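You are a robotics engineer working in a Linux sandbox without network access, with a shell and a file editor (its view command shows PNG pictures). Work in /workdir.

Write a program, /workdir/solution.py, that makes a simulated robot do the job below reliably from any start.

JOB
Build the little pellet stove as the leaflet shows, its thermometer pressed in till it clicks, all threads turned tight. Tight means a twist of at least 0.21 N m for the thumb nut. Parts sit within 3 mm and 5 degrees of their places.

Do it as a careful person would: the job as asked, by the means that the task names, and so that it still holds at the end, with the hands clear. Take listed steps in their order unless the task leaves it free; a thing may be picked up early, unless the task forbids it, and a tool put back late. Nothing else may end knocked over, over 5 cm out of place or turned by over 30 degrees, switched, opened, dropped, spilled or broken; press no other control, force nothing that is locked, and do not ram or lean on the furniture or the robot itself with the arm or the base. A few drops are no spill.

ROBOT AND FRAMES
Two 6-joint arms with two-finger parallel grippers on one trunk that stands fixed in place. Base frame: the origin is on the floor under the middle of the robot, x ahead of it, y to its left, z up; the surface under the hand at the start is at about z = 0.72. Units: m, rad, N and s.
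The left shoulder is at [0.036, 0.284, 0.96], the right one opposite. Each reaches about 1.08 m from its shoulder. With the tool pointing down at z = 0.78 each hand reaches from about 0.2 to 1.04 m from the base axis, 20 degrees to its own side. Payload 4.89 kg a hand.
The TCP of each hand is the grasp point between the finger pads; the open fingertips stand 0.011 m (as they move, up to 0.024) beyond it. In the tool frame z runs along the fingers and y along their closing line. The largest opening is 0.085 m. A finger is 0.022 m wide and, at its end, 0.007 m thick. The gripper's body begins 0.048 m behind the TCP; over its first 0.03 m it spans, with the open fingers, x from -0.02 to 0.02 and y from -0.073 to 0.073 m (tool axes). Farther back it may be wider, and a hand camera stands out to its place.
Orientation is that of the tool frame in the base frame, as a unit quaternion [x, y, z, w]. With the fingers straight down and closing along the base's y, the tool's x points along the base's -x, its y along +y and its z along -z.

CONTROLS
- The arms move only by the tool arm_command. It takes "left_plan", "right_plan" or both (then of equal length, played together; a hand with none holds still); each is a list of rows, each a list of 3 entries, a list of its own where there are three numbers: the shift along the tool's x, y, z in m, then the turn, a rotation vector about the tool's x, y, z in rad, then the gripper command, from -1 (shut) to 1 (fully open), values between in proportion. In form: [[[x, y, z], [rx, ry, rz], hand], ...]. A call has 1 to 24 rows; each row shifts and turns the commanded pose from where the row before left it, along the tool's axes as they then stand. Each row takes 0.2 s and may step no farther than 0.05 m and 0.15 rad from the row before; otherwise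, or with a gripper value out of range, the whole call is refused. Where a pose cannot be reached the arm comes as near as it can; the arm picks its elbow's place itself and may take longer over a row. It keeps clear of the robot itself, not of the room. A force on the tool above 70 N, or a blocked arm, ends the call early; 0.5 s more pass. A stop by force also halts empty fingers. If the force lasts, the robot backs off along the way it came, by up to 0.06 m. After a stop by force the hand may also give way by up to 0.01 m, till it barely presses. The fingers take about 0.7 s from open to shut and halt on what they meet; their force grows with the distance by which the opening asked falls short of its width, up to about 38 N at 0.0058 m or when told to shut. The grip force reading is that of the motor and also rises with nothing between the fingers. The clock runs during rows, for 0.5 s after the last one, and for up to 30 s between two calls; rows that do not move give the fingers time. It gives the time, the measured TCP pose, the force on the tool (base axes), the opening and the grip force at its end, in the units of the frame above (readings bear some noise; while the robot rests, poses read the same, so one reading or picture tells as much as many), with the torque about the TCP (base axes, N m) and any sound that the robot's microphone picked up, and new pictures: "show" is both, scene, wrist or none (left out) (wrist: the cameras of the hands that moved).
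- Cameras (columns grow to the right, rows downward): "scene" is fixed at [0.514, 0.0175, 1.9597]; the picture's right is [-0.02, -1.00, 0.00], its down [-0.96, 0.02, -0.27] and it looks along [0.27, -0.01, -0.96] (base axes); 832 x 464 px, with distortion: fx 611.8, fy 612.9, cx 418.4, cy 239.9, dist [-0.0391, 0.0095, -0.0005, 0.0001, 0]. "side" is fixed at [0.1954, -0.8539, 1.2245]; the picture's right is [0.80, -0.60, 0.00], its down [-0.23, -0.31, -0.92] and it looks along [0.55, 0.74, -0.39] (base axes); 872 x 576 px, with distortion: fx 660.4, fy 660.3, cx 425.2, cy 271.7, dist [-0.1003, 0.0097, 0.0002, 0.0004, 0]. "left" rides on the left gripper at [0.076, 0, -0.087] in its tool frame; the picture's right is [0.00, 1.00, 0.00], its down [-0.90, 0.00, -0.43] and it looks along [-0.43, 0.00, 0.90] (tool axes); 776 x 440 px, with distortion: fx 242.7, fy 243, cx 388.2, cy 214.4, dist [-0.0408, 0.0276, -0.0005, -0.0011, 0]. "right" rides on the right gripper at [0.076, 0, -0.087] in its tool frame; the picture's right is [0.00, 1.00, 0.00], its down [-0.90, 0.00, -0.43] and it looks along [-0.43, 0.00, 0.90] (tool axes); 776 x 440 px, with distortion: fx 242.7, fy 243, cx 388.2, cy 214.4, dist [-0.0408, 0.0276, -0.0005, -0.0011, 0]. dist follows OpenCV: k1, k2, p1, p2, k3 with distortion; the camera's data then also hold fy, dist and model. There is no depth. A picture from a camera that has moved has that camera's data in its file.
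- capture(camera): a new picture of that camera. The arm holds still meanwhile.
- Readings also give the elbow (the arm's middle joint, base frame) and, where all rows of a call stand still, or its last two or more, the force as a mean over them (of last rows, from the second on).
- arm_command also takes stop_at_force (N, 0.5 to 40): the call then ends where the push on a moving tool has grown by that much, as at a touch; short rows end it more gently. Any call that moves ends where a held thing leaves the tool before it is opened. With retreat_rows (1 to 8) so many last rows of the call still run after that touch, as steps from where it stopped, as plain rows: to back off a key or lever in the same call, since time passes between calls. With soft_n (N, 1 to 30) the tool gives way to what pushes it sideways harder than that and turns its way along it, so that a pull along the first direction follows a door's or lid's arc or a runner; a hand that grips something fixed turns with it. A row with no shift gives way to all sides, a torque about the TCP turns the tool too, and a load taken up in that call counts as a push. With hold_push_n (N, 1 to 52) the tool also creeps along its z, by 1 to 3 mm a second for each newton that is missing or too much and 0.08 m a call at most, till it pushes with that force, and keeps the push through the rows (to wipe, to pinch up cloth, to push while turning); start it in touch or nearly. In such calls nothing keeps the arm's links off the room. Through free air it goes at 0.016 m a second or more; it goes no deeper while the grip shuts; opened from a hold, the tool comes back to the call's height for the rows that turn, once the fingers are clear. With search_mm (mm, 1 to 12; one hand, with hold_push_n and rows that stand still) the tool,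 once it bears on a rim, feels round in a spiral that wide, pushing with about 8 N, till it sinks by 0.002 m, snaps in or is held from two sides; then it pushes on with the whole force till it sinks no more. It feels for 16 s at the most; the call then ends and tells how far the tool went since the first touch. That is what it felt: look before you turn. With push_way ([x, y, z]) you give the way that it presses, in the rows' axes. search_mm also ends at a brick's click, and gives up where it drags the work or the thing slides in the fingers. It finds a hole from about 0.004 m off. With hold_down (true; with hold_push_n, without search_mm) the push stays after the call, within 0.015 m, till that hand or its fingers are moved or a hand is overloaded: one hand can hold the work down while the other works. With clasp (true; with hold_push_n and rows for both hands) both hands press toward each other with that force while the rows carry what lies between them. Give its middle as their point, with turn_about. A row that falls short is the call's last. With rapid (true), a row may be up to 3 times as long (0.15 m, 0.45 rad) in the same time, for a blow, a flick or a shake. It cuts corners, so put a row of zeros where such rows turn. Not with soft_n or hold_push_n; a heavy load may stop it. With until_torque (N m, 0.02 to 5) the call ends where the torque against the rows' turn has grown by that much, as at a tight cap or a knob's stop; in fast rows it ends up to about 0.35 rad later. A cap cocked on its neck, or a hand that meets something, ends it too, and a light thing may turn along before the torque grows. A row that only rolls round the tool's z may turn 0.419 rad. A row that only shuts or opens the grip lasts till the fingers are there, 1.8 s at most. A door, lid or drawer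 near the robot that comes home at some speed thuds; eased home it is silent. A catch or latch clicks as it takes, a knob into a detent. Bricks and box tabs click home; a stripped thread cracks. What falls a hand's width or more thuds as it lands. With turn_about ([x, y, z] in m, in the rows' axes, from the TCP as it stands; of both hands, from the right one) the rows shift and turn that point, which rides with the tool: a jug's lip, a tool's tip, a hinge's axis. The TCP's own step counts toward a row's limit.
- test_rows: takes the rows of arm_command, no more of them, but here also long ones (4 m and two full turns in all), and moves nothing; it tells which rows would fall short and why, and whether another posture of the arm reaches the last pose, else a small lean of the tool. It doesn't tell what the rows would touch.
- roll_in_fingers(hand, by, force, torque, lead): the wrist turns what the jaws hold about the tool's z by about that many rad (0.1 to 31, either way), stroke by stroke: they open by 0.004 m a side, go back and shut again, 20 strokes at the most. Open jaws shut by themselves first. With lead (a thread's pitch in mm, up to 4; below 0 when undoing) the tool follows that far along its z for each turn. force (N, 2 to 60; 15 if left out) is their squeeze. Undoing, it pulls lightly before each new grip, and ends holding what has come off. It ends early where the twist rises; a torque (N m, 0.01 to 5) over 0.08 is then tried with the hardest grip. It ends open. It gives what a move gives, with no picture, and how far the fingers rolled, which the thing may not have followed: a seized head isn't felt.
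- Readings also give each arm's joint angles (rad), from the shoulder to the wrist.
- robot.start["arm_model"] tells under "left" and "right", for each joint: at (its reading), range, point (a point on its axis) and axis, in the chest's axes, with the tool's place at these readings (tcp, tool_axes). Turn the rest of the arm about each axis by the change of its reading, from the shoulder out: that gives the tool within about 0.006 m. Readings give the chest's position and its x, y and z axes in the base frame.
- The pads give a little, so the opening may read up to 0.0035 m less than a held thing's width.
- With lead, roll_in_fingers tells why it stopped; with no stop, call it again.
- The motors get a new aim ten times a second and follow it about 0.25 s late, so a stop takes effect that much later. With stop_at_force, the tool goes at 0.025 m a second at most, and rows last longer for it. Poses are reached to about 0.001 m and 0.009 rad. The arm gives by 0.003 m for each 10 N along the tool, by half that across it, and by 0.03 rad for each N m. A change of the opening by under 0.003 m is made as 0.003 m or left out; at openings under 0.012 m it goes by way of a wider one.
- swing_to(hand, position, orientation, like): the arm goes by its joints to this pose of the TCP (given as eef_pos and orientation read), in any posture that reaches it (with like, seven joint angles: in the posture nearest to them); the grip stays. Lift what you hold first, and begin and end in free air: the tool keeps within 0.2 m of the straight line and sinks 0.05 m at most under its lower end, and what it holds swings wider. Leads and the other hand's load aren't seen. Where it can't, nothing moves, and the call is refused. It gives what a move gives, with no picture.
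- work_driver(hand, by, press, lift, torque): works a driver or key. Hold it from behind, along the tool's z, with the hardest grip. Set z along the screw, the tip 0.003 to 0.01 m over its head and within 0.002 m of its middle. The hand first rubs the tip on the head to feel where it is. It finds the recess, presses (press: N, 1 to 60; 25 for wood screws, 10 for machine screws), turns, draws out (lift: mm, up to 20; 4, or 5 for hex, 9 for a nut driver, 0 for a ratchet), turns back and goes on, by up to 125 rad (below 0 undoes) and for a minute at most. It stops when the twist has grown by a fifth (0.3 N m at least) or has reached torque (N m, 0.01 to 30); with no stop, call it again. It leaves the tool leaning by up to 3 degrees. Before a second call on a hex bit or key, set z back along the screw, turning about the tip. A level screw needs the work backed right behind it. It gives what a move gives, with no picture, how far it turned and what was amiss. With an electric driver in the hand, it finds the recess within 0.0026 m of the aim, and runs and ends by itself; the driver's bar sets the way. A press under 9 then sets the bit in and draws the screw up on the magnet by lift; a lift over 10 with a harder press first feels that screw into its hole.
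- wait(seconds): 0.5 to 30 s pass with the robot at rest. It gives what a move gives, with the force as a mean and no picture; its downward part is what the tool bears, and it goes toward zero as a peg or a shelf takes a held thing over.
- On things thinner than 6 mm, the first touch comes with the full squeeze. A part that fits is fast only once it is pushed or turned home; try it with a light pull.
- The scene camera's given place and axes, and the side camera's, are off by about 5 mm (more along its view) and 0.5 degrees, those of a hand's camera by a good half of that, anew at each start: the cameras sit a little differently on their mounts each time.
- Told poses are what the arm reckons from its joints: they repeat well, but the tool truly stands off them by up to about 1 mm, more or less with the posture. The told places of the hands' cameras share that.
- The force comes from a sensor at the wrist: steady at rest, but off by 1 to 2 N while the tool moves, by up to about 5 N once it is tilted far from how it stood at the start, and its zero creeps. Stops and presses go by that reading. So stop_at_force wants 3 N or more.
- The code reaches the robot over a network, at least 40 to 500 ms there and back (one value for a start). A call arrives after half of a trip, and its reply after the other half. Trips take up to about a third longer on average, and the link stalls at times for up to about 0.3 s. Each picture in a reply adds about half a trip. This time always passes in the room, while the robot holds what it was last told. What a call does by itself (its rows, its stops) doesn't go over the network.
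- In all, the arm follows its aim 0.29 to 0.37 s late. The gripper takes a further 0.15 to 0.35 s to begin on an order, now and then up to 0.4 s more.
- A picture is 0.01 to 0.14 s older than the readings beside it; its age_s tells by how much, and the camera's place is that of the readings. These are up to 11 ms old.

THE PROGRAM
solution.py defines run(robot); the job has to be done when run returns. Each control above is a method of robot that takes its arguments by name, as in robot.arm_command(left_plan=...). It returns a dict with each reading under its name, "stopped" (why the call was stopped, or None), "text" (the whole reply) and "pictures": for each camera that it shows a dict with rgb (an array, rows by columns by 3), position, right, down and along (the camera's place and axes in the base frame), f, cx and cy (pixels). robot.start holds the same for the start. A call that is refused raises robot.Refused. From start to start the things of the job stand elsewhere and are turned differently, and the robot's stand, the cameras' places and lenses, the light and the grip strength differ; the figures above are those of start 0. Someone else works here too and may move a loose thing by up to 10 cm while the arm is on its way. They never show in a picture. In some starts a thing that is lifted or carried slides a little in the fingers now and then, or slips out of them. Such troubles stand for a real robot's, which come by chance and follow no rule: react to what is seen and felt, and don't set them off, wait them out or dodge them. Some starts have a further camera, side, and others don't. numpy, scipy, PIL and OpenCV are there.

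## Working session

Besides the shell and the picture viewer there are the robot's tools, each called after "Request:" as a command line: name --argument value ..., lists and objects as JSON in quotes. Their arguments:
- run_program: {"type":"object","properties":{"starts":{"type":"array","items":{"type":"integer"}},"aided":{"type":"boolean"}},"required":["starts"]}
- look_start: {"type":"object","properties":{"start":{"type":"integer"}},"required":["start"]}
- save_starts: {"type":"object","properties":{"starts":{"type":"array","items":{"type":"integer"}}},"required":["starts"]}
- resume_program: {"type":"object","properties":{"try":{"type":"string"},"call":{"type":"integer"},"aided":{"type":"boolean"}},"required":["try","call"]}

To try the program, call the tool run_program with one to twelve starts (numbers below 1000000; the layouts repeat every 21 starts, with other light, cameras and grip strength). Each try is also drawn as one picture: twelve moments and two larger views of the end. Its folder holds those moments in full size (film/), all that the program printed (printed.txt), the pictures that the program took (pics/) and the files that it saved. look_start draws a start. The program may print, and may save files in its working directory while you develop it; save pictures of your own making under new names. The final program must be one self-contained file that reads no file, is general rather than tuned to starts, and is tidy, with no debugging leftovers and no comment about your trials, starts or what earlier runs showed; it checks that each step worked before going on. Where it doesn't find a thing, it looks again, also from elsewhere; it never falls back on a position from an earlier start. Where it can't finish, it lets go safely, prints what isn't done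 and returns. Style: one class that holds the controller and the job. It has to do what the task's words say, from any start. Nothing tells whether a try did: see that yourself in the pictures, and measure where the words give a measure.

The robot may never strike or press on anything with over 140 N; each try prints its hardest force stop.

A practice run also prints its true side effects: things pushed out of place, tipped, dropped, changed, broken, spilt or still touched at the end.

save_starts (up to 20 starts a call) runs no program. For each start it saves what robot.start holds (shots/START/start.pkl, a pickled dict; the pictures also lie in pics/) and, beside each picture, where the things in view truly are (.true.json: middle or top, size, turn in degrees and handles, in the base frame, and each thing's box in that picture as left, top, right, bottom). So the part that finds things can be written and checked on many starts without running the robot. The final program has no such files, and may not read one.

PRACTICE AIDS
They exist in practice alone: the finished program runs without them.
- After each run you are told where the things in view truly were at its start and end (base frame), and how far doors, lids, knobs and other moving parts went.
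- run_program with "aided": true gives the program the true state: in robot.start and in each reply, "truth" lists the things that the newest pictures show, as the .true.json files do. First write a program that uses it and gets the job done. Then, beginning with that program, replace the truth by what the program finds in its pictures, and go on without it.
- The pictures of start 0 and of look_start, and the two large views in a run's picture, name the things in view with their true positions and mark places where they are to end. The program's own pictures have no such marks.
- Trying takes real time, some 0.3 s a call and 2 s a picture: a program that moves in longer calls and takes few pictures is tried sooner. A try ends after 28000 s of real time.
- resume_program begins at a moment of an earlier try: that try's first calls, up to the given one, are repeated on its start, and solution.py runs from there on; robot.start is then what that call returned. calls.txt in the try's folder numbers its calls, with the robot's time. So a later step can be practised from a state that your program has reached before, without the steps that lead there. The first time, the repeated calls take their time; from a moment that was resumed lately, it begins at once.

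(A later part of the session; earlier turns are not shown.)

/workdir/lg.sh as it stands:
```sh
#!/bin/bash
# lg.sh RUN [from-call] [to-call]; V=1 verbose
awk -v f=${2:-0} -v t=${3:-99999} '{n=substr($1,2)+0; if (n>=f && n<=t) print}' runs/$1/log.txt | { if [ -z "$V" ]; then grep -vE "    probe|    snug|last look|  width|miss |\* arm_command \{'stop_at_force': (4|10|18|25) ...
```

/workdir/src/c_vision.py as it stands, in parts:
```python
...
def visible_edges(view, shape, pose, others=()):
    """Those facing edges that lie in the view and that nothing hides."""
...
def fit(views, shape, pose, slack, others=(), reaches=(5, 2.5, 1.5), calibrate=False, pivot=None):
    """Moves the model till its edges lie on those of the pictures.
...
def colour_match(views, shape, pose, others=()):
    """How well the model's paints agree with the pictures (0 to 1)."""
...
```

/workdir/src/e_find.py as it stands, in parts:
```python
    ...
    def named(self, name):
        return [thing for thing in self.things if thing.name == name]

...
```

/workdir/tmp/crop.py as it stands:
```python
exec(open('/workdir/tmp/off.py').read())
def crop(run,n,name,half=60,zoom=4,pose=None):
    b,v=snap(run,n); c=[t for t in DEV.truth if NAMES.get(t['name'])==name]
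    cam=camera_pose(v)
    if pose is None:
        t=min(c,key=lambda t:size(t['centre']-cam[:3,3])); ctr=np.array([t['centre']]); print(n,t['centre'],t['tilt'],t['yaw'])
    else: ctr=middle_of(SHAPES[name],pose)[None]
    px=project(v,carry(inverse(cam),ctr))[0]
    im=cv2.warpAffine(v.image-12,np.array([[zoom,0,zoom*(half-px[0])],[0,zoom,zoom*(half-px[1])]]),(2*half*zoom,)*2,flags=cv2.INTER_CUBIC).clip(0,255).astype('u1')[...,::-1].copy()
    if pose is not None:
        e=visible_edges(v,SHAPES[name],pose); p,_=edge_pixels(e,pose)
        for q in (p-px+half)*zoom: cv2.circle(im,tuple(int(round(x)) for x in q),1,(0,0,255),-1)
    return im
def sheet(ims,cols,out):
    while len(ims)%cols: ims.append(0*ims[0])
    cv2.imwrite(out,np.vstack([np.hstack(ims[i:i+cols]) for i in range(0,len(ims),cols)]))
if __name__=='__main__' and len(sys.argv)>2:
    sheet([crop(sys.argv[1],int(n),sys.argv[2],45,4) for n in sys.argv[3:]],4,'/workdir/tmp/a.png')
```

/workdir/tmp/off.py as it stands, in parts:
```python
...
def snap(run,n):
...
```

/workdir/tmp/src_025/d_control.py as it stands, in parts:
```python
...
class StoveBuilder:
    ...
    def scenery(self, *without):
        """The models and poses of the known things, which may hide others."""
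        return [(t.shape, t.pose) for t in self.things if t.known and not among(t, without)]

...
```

```bash
cd /workdir; V=1 ./lg.sh 031_start40 100 112 | cut -c1-150; V=1 ./lg.sh 031_start29 216 233 | cut -c1-150; grep -n "commanded" runs/031_start29/log.txt | head -3 | cut -c1-500; sed -n 1,5p runs/031_start29/calls.txt | cut -c1-300
```

```text
[101]   hold 0.90 (0.0 0.1 -0.0 | 0.01) 0.95 (-0.0 0.1 -1.5 | 0.00 1.42 0.00) F [-1.1  0.  -1.3]
[101]   parent base 0.53 (0.1 0.3 0.0 | -0.06)
[102]     miss (-0.3 -0.3 -0.2 | -0.12 -0.08 0.01)
[104]     probe [0. 0. 0.] [ 0.186 -0.085 15.964] [-0.2 -0.1 -0.3] [-0.008 -0.005  0.   ]
[105]     probe [0. 0. 0.] [-0.117 -0.382 15.464] [-0.1  0.1  0. ] [-0.014 -0.006  0.   ]
[106]     probe [0. 0. 0.] [-0.217 -0.381 13.864] [-0.2  0.2  0.1] [-0.008 -0.012  0.   ]
[107]     probe [0. 0. 0.] [-0.509  0.422 13.164] [0.  0.3 0.1] [ 0.01  -0.008  0.   ]
[108]     probe [0. 0. 0.] [ 0.193  0.615 12.464] [-0.1  0.2  0. ] [-0.014 -0.012  0.   ]
[109]     probe [0. 0. 0.] [-0.008  0.517 10.764] [-0.1  0.3  0.1] [-0.004 -0.018  0.   ]
[110]    * arm_command {'stop_at_force': 4} stopped in row 7 (right hand): force
[110]   lowered F [-0.5 -0.8 -1.5] M [-0.168 -0.019  0.012] [0.135 0.184 7.381]
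[111]    * arm_command {'stop_at_force': 10} stopped in row 10 (right hand): force
[111]   lowered F [-0.5 -2.9 -0.3] M [-0.427 -0.03  -0.015] [ 0.026 -0.865  0.765]
[112]   hold 0.82 (0.0 0.0 -0.0 | -0.01) 0.85 (-0.0 0.0 -2.0 | 0.00 1.52 -0.00) F [-0.5 -5.5  1.3]
[112]   before release [ 0.128 -0.816  1.708] 0.2
[217]   hold 0.82 (0.1 0.1 -0.0 | 0.03) 0.80 (0.1 0.1 -1.3 | 0.00 0.48 0.02) F [ 0.8 -1.  -2. ]
[217]   parent base 0.65 (0.2 -0.0 0.0 | -0.02)
[220]     miss (-0.4 -0.3 -0.4 | 0.05 -0.13 0.10)
[222]     probe [0. 0. 0.] [-0.31  -0.206 15.688] [-0.4  0.2 -0.1] [ 0.013 -0.002  0.   ]
[223]     probe [0. 0. 0.] [-0.311 -0.306 14.988] [-0.5  0.4 -0.2] [-0.001  0.006  0.   ]
[224]     probe [0. 0. 0.] [-0.31  -0.206 13.288] [-0.4  0.1 -0.1] [-0.007 -0.016  0.   ]
[225]     probe [0. 0. 0.] [-0.309 -0.106 12.688] [-0.2 -0.2  0. ] [ 0.002 -0.008  0.   ]
[226]     probe [0. 0. 0.] [-0.209 -0.107 11.688] [-0.2 -0.3  0.1] [ 0.003 -0.002  0.   ]
[227]     probe [0. 0. 0.] [-0.21  -0.207 10.788] [-0.6 -0.1  0. ] [ 0.016 -0.014  0.   ]
[230]     snug [-0.166 -0.627  2.2  ] [ 2.7 -1.1 -0.9] [-0.104 -0.442 -0.008]
[231]    * arm_command {'stop_at_force': 4} stopped in row 4 (left hand): force
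[231]   lowered F [ 1.9 -0.9 -2.4] M [ 0.034 -0.181 -0.016] [-0.235 -0.628  2.29 ]
[232]    * arm_command {'stop_at_force': 10} stopped in row 7 (left hand): force
[232]   lowered F [ 3.8 -1.9 -1.1] M [-0.026 -0.654 -0.024] [-0.093 -0.624  2.211]
[233]   hold 0.96 (0.0 -0.1 -0.0 | 0.01) 0.94 (-0.1 -0.1 -1.1 | -0.00 0.34 0.00) F [ 3.9 -1.6 -1.1]
[233]   before release [-0.262 -0.819  2.141] 2.8
37:[47]    * arm_command {'stop_at_force': 4} stopped in row 10 (left hand): the force on the tool changed by as much as was asked; the commanded pose now lies on the row's line, as far along as the tool got ["left joints allow a turn about the tool's z of: [4.363, -1.571]", "stopped in row 10 (left hand): the force on the tool changed by as much as was asked; the commanded pose now lies on the row's line, as far along as the tool got"]
124:[194]    * arm_command {'stop_at_force': 4} stopped in row 6 (right hand): the force on the tool changed by as much as was asked; the commanded pose now lies on the row's line, as far along as the tool got ["right joints allow a turn about the tool's z of: [1.047, -4.887]", "stopped in row 6 (right hand): the force on the tool changed by as much as was asked; the commanded pose now lies on the row's line, as far along as the tool got"]
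126:[195]    * arm_command {'stop_at_force': 10} stopped in row 10 (right hand): the force on the tool changed by as much as was asked; the commanded pose now lies on the row's line, as far along as the tool got ["right joints allow a turn about the tool's z of: [1.047, -4.887]", "stopped in row 10 (right hand): the force on the tool changed by as much as was asked; the commanded pose now lies on the row's line, as far along as the tool got"]
1 3.1 s arm_command
2 5.8 s arm_command
3 5.9 s capture
4 12.6 s arm_command
5 14.1 s arm_command
```

```bash
cd /workdir; W=200 ./lg.sh 030_start18 | grep -n "INJECTED thermometer" ; W=200 ./lg.sh 030_start18 | awk '/INJECTED thermometer/{f=1} f' | head -40
```

```text
40:[63] INJECTED thermometer (704.8 244.8 784.5 | 0.11 -0.11 -0.46) height 64
[63] INJECTED thermometer (704.8 244.8 784.5 | 0.11 -0.11 -0.46) height 64
[63] SETBACK the thermometer slipped out of the fingers
[63] == checkpoint setback t 176.0 real 223
[64] search thermometer
[66]   glance 0.61/90/[635. 227. 737.] 0.27/59/[675. 185. 776.] 0.27/180/[626. 233. 739.] 0.27/59/[635. 225. 732.]
[72]   inspect 0.40/79/0 0.40/79/0 0.39/79/0 0.39/79/0 0.28/90/0 0.28/90/0 0.27/90/0 0.26/90/0 0.22/59/0 0.18/90/0
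[72]   inspected thermometer 0.4 (641.4 213.4 732.7 | -76.60 49.54 92.04) tilt 79 err [1.1 0.1 0.2] tilt 81 yaw 45.0
[72] take thermometer left lean 42 skew 0 width 0.034 open 0.064
[76]   find thermometer 0.21 of [0.21] (640.9 216.7 732.7 | -77.90 48.41 93.62) err [-0.   3.2  0.2] tilt 81 yaw 45.0
[76]   find thermometer 0.14 of [0.14 0.12 0.14] (621.4 180.2 732.7 | -77.99 48.33 93.73) err [-19.5 -33.4   0.2] tilt 81 yaw 45.0
[76]   find thermometer 0.27 of [0.21 0.12 0.27 0.25] (659.3 197.6 732.7 | 43.12 70.67 -53.14) err [ 34.4 -48.7   0.2] tilt 81 yaw 45.0
[76] search thermometer
[78]   glance 0.57/90/[635. 227. 737.] 0.51/90/[634. 227. 748.] 0.36/59/[666. 254. 743.] 0.32/59/[669. 253. 732.]
[84]   inspect 0.42/77/0 0.41/77/0 0.40/78/0 0.40/76/0 0.27/90/0 0.26/90/0 0.26/90/0 0.26/90/0 0.23/59/0 0.23/59/0
[84]   inspected thermometer 0.42 (641.3 213.9 731.5 | -74.99 48.09 93.42) tilt 77 err [ 0.9  0.5 -0.3] tilt 81 yaw 45.0
[84] take thermometer left lean 42 skew 0 width 0.034 open 0.064
[88]   find thermometer 0.19 of [0.19] (640.8 217.2 731.5 | -76.29 46.95 95.07) err [-0.2  3.5 -0.3] tilt 81 yaw 45.0
[88]   find thermometer 0.14 of [0.11 0.12 0.14] (623.4 181.8 731.5 | -75.76 47.41 94.41) err [-17.3 -31.8  -0.3] tilt 81 yaw 45.0
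[88]   find thermometer 0.29 of [0.19 0.11 0.29 0.24] (661.2 200.4 731.5 | 63.17 57.71 -80.13) err [ 26.3 -47.7  -0.3] tilt 81 yaw 45.0
[88] search thermometer
[90]   glance 0.56/90/[635. 227. 737.] 0.51/90/[634. 227. 748.] 0.36/59/[669. 255. 732.] 0.33/59/[713.  94. 776.]
[96]   inspect 0.39/79/0 0.38/76/0 0.38/79/0 0.36/77/0 0.23/90/0 0.23/90/0 0.23/90/0 0.22/90/0 0.21/59/0 0.20/59/0
[96]   inspected thermometer 0.39 (641.2 213.2 733.0 | -76.99 49.48 92.08) tilt 79 err [ 0.8 -0.   0.4] tilt 81 yaw 45.0
[96] take thermometer left lean 44 skew 0 width 0.034 open 0.064
[100]   find thermometer 0.19 of [0.19] (640.7 215.8 733.0 | -77.75 48.81 93.01) err [-0.1  2.4  0.4] tilt 81 yaw 45.0
[100]   find thermometer 0.17 of [0.14 0.16 0.17] (653.2 236.0 733.0 | -70.19 54.99 83.80) err [16.1 23.8  0.4] tilt 81 yaw 45.0
[100]   find thermometer 0.28 of [0.19 0.12 0.28 0.13] (612.8 260.6 733.0 | 33.16 74.45 -41.08) err [-8.2 16.9  0.4] tilt 81 yaw 45.0
[100] search thermometer
[102]   glance 0.59/90/[635. 227. 737.] 0.59/90/[634. 227. 748.] 0.33/59/[665. 256. 743.] 0.31/59/[668. 252. 732.]
[108]   inspect 0.43/77/0 0.43/77/0 0.42/77/0 0.41/76/0 0.38/78/0 0.27/90/0 0.26/90/0 0.26/90/0 0.26/90/0 0.22/90/10
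[108]   inspected thermometer 0.43 (641.7 213.9 731.6 | -75.95 48.12 93.38) tilt 78 err [ 1.2  0.4 -0.5] tilt 81 yaw 45.0
[108] take thermometer left lean 42 skew 0 width 0.034 open 0.064
[112]   find thermometer 0.19 of [0.19] (641.2 216.5 731.6 | -77.12 47.08 94.86) err [ 0.1  2.7 -0.5] tilt 81 yaw 45.0
[112]   find thermometer 0.18 of [0.11 0.18 0.13] (663.4 234.7 731.6 | -75.27 48.71 92.53) err [23.2 21.4 -0.5] tilt 81 yaw 45.0
[112]   find thermometer 0.24 of [0.19 0.1  0.2  0.24] (660.6 200.2 731.6 | 65.34 57.14 -82.00) err [ 24.9 -47.8  -0.5] tilt 81 yaw 45.0
[112] search thermometer
[114]   glance 0.54/90/[635. 227. 737.] 0.50/90/[635. 227. 748.] 0.36/59/[669. 257. 732.] 0.32/180/[630. 233. 739.]
[120]   inspect 0.39/77/0 0.38/77/0 0.38/79/0 0.37/79/0 0.27/90/0 0.27/90/0 0.27/90/0 0.27/90/0 0.20/90/0 0.19/90/0
[120]   inspected thermometer 0.39 (642.1 214.2 731.0 | -75.57 47.50 93.29) tilt 77 err [ 1.6  0.7 -1. ] tilt 81 yaw 45.0
[120] take thermometer left lean 32 skew 0 width 0.034 open 0.064
```

```bash
cd /workdir; W=200 ./lg.sh 030_start20 | awk '/INJECTED guard/{f=1} f' | head -70 | cut -c1-170
```

```text
[264] INJECTED guard (811.3 45.3 778.1 | -0.08 -2.84 2.27) height 58
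[264] SETBACK the guard slipped out of the fingers
[264] == checkpoint setback t 633.5 real 708
[265] search guard
[268]   glance 0.66/59/[825.  -1. 734.] 0.58/90/[819. -24. 754.] 0.56/59/[823. -32. 734.] 0.52/90/[819.   2. 754.]
[275]   inspect 0.76/90/0 0.70/89/0 0.66/92/3 0.58/89/4 0.57/89/4 0.39/59/0 0.39/60/0 0.38/60/0 0.36/59/0 0.35/90/32
[275]   inspected guard 0.76 (794.2 -20.8 747.9 | -118.47 15.57 -116.26) tilt 91 err [1.2 0.1 0.6] tilt 90 yaw -88.0
[275] take guard right lean 17 skew 0 width 0.052000000000000005 open 0.082
[279]   find guard 0.78 of [0.78] (794.4 -19.4 747.9 | -118.50 15.67 -116.31) err [1.4 1.5 0.6] tilt 90 yaw -88.0
[279]   both 0.79 (794.4 -20.7 747.9 | -118.48 15.62 -116.28) err [1.4 0.2 0.6] tilt 90 yaw -88.0
[284]   backing out None
[285] take guard right lean 17 skew 0 width 0.052000000000000005 open 0.082
[289]   find guard 0.80 of [0.8] (792.6 -20.0 747.9 | -118.80 16.89 -116.95) err [0.6 0.3 0.6] tilt 90 yaw -89.0
[289]   both 0.8 (792.7 -20.0 747.9 | -118.77 16.77 -116.89) err [0.7 0.4 0.6] tilt 90 yaw -89.0
[294]   backing out None
[295] take guard right lean 17 skew 0 width 0.052000000000000005 open 0.082
[299]   find guard 0.78 of [0.78] (790.7 -18.6 747.9 | -119.14 18.32 -117.69) err [0.7 1.2 0.6] tilt 90 yaw -91.0
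[299]   both 0.8 (790.8 -19.2 747.9 | -119.12 18.22 -117.63) err [0.8 0.6 0.6] tilt 90 yaw -91.0
[303]   backing out None
[304] search guard
[306]   glance 0.67/90/[818. -16. 721.] 0.66/59/[821.  -5. 734.] 0.64/59/[820. -17. 734.] 0.63/90/[816. -16. 754.]
[314]   inspect 0.71/90/-1 0.68/89/0 0.47/90/0 0.47/90/0 0.37/59/0 0.37/60/0 0.36/59/0 0.35/60/0 0.31/90/0 0.30/90/32
[314]   inspected guard 0.71 (790.2 -19.1 747.3 | -119.04 19.03 -117.62) tilt 91 err [ 1.2  0.5 -0.1] tilt 90 yaw -91.0
[314] take guard right lean 17 skew 0 width 0.052000000000000005 open 0.082
[318]   find guard 0.82 of [0.82] (789.8 -17.9 747.3 | -119.11 19.33 -117.78) err [ 0.8  1.6 -0.1] tilt 90 yaw -91.0
[318]   both 0.71 (790.2 -19.3 747.3 | -119.07 19.14 -117.68) err [ 1.2  0.3 -0.1] tilt 90 yaw -91.0
[321] park guard (603.9 108.7 775.0 | 0.28 -85.94 0.30) tilt 86 lean 4
[325]   hold 0.20 (-0.2 0.4 0.0 | -0.01 -0.00 0.01) 0.56 (-1.1 0.6 1.0 | -0.01 1.70 0.01) F [-0.4  0.4 -3.1]
[329] search guard
[332]   glance 0.74/85/[579. 109. 777.] 0.69/59/[577. 105. 778.] 0.66/59/[577. 123. 778.] 0.58/59/[573. 105. 789.]
[338]   inspect 0.66/84/51 0.66/84/51 0.61/85/53 0.60/85/53 0.30/59/43 0.29/59/43 0.29/59/43 0.26/59/54 0.24/0/29 0.22/59/43
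[338]   inspected guard 0.66 (604.5 109.7 773.1 | 0.63 -84.57 0.57) tilt 85 err [ 0.6 -0.7 -0.4] tilt 96 yaw 91.0
[338] take guard left lean 66 skew 19 width 0.003 open 0.018
[338] SETBACK there is no clear way
[338] == checkpoint setback t 823.9 real 912
[339] take guard left lean 66 skew 19 width 0.003 open 0.018
[339] SETBACK there is no clear way
[339] == checkpoint setback t 831.6 real 918
[340] take guard left lean 66 skew 19 width 0.003 open 0.018
[340] SETBACK there is no clear way
[340] == checkpoint setback t 833.5 real 920
[341] take guard left lean 66 skew 19 width 0.003 open 0.018
[341] SETBACK there is no clear way
[341] == checkpoint setback t 835.3 real 922
```

```bash
cd /workdir; cat > tmp/t15.py <<'E'
exec(open('/workdir/tmp/crop.py').read().split("if __name__")[0])
ims=[]
for n in (66,68,70,72,74,76):
    b,v=snap('030_start18',n); b2,_=snap('030_start18',76); t=b2.named('thermometer')[0]
    others=b.scenery(b.named('thermometer')[0])
    p,s=fit([v],t.shape,t.pose,(0.002,0.002,0.0003,0,0,0.05),others,(3,2,1.5))
    print(n,'share %.2f colour %.2f shown %.2f'%(s,colour_match([v],t.shape,p,others),visible_edges(v,t.shape,p,others).part))
    ims+= [crop('030_start18',n,'thermometer',40,4),crop('030_start18',n,'thermometer',40,4,t.pose)]
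sheet(ims,4,'tmp/a.png')
E
./py tmp/t15.py
```

```text
66 share 0.72 colour 0.74 shown 1.00
66 [0.633, 0.23, 0.736] 81 45.0
68 share 0.64 colour 0.53 shown 1.00
68 [0.633, 0.23, 0.736] 81 45.0
70 share 0.87 colour 0.85 shown 1.00
70 [0.633, 0.23, 0.736] 81 45.0
72 share 0.73 colour 0.65 shown 1.00
72 [0.633, 0.23, 0.736] 81 45.0
74 share 0.65 colour 0.42 shown 1.00
74 [0.633, 0.23, 0.736] 81 45.0
76 share 0.68 colour 0.29 shown 1.00
76 [0.633, 0.23, 0.736] 81 45.0
```

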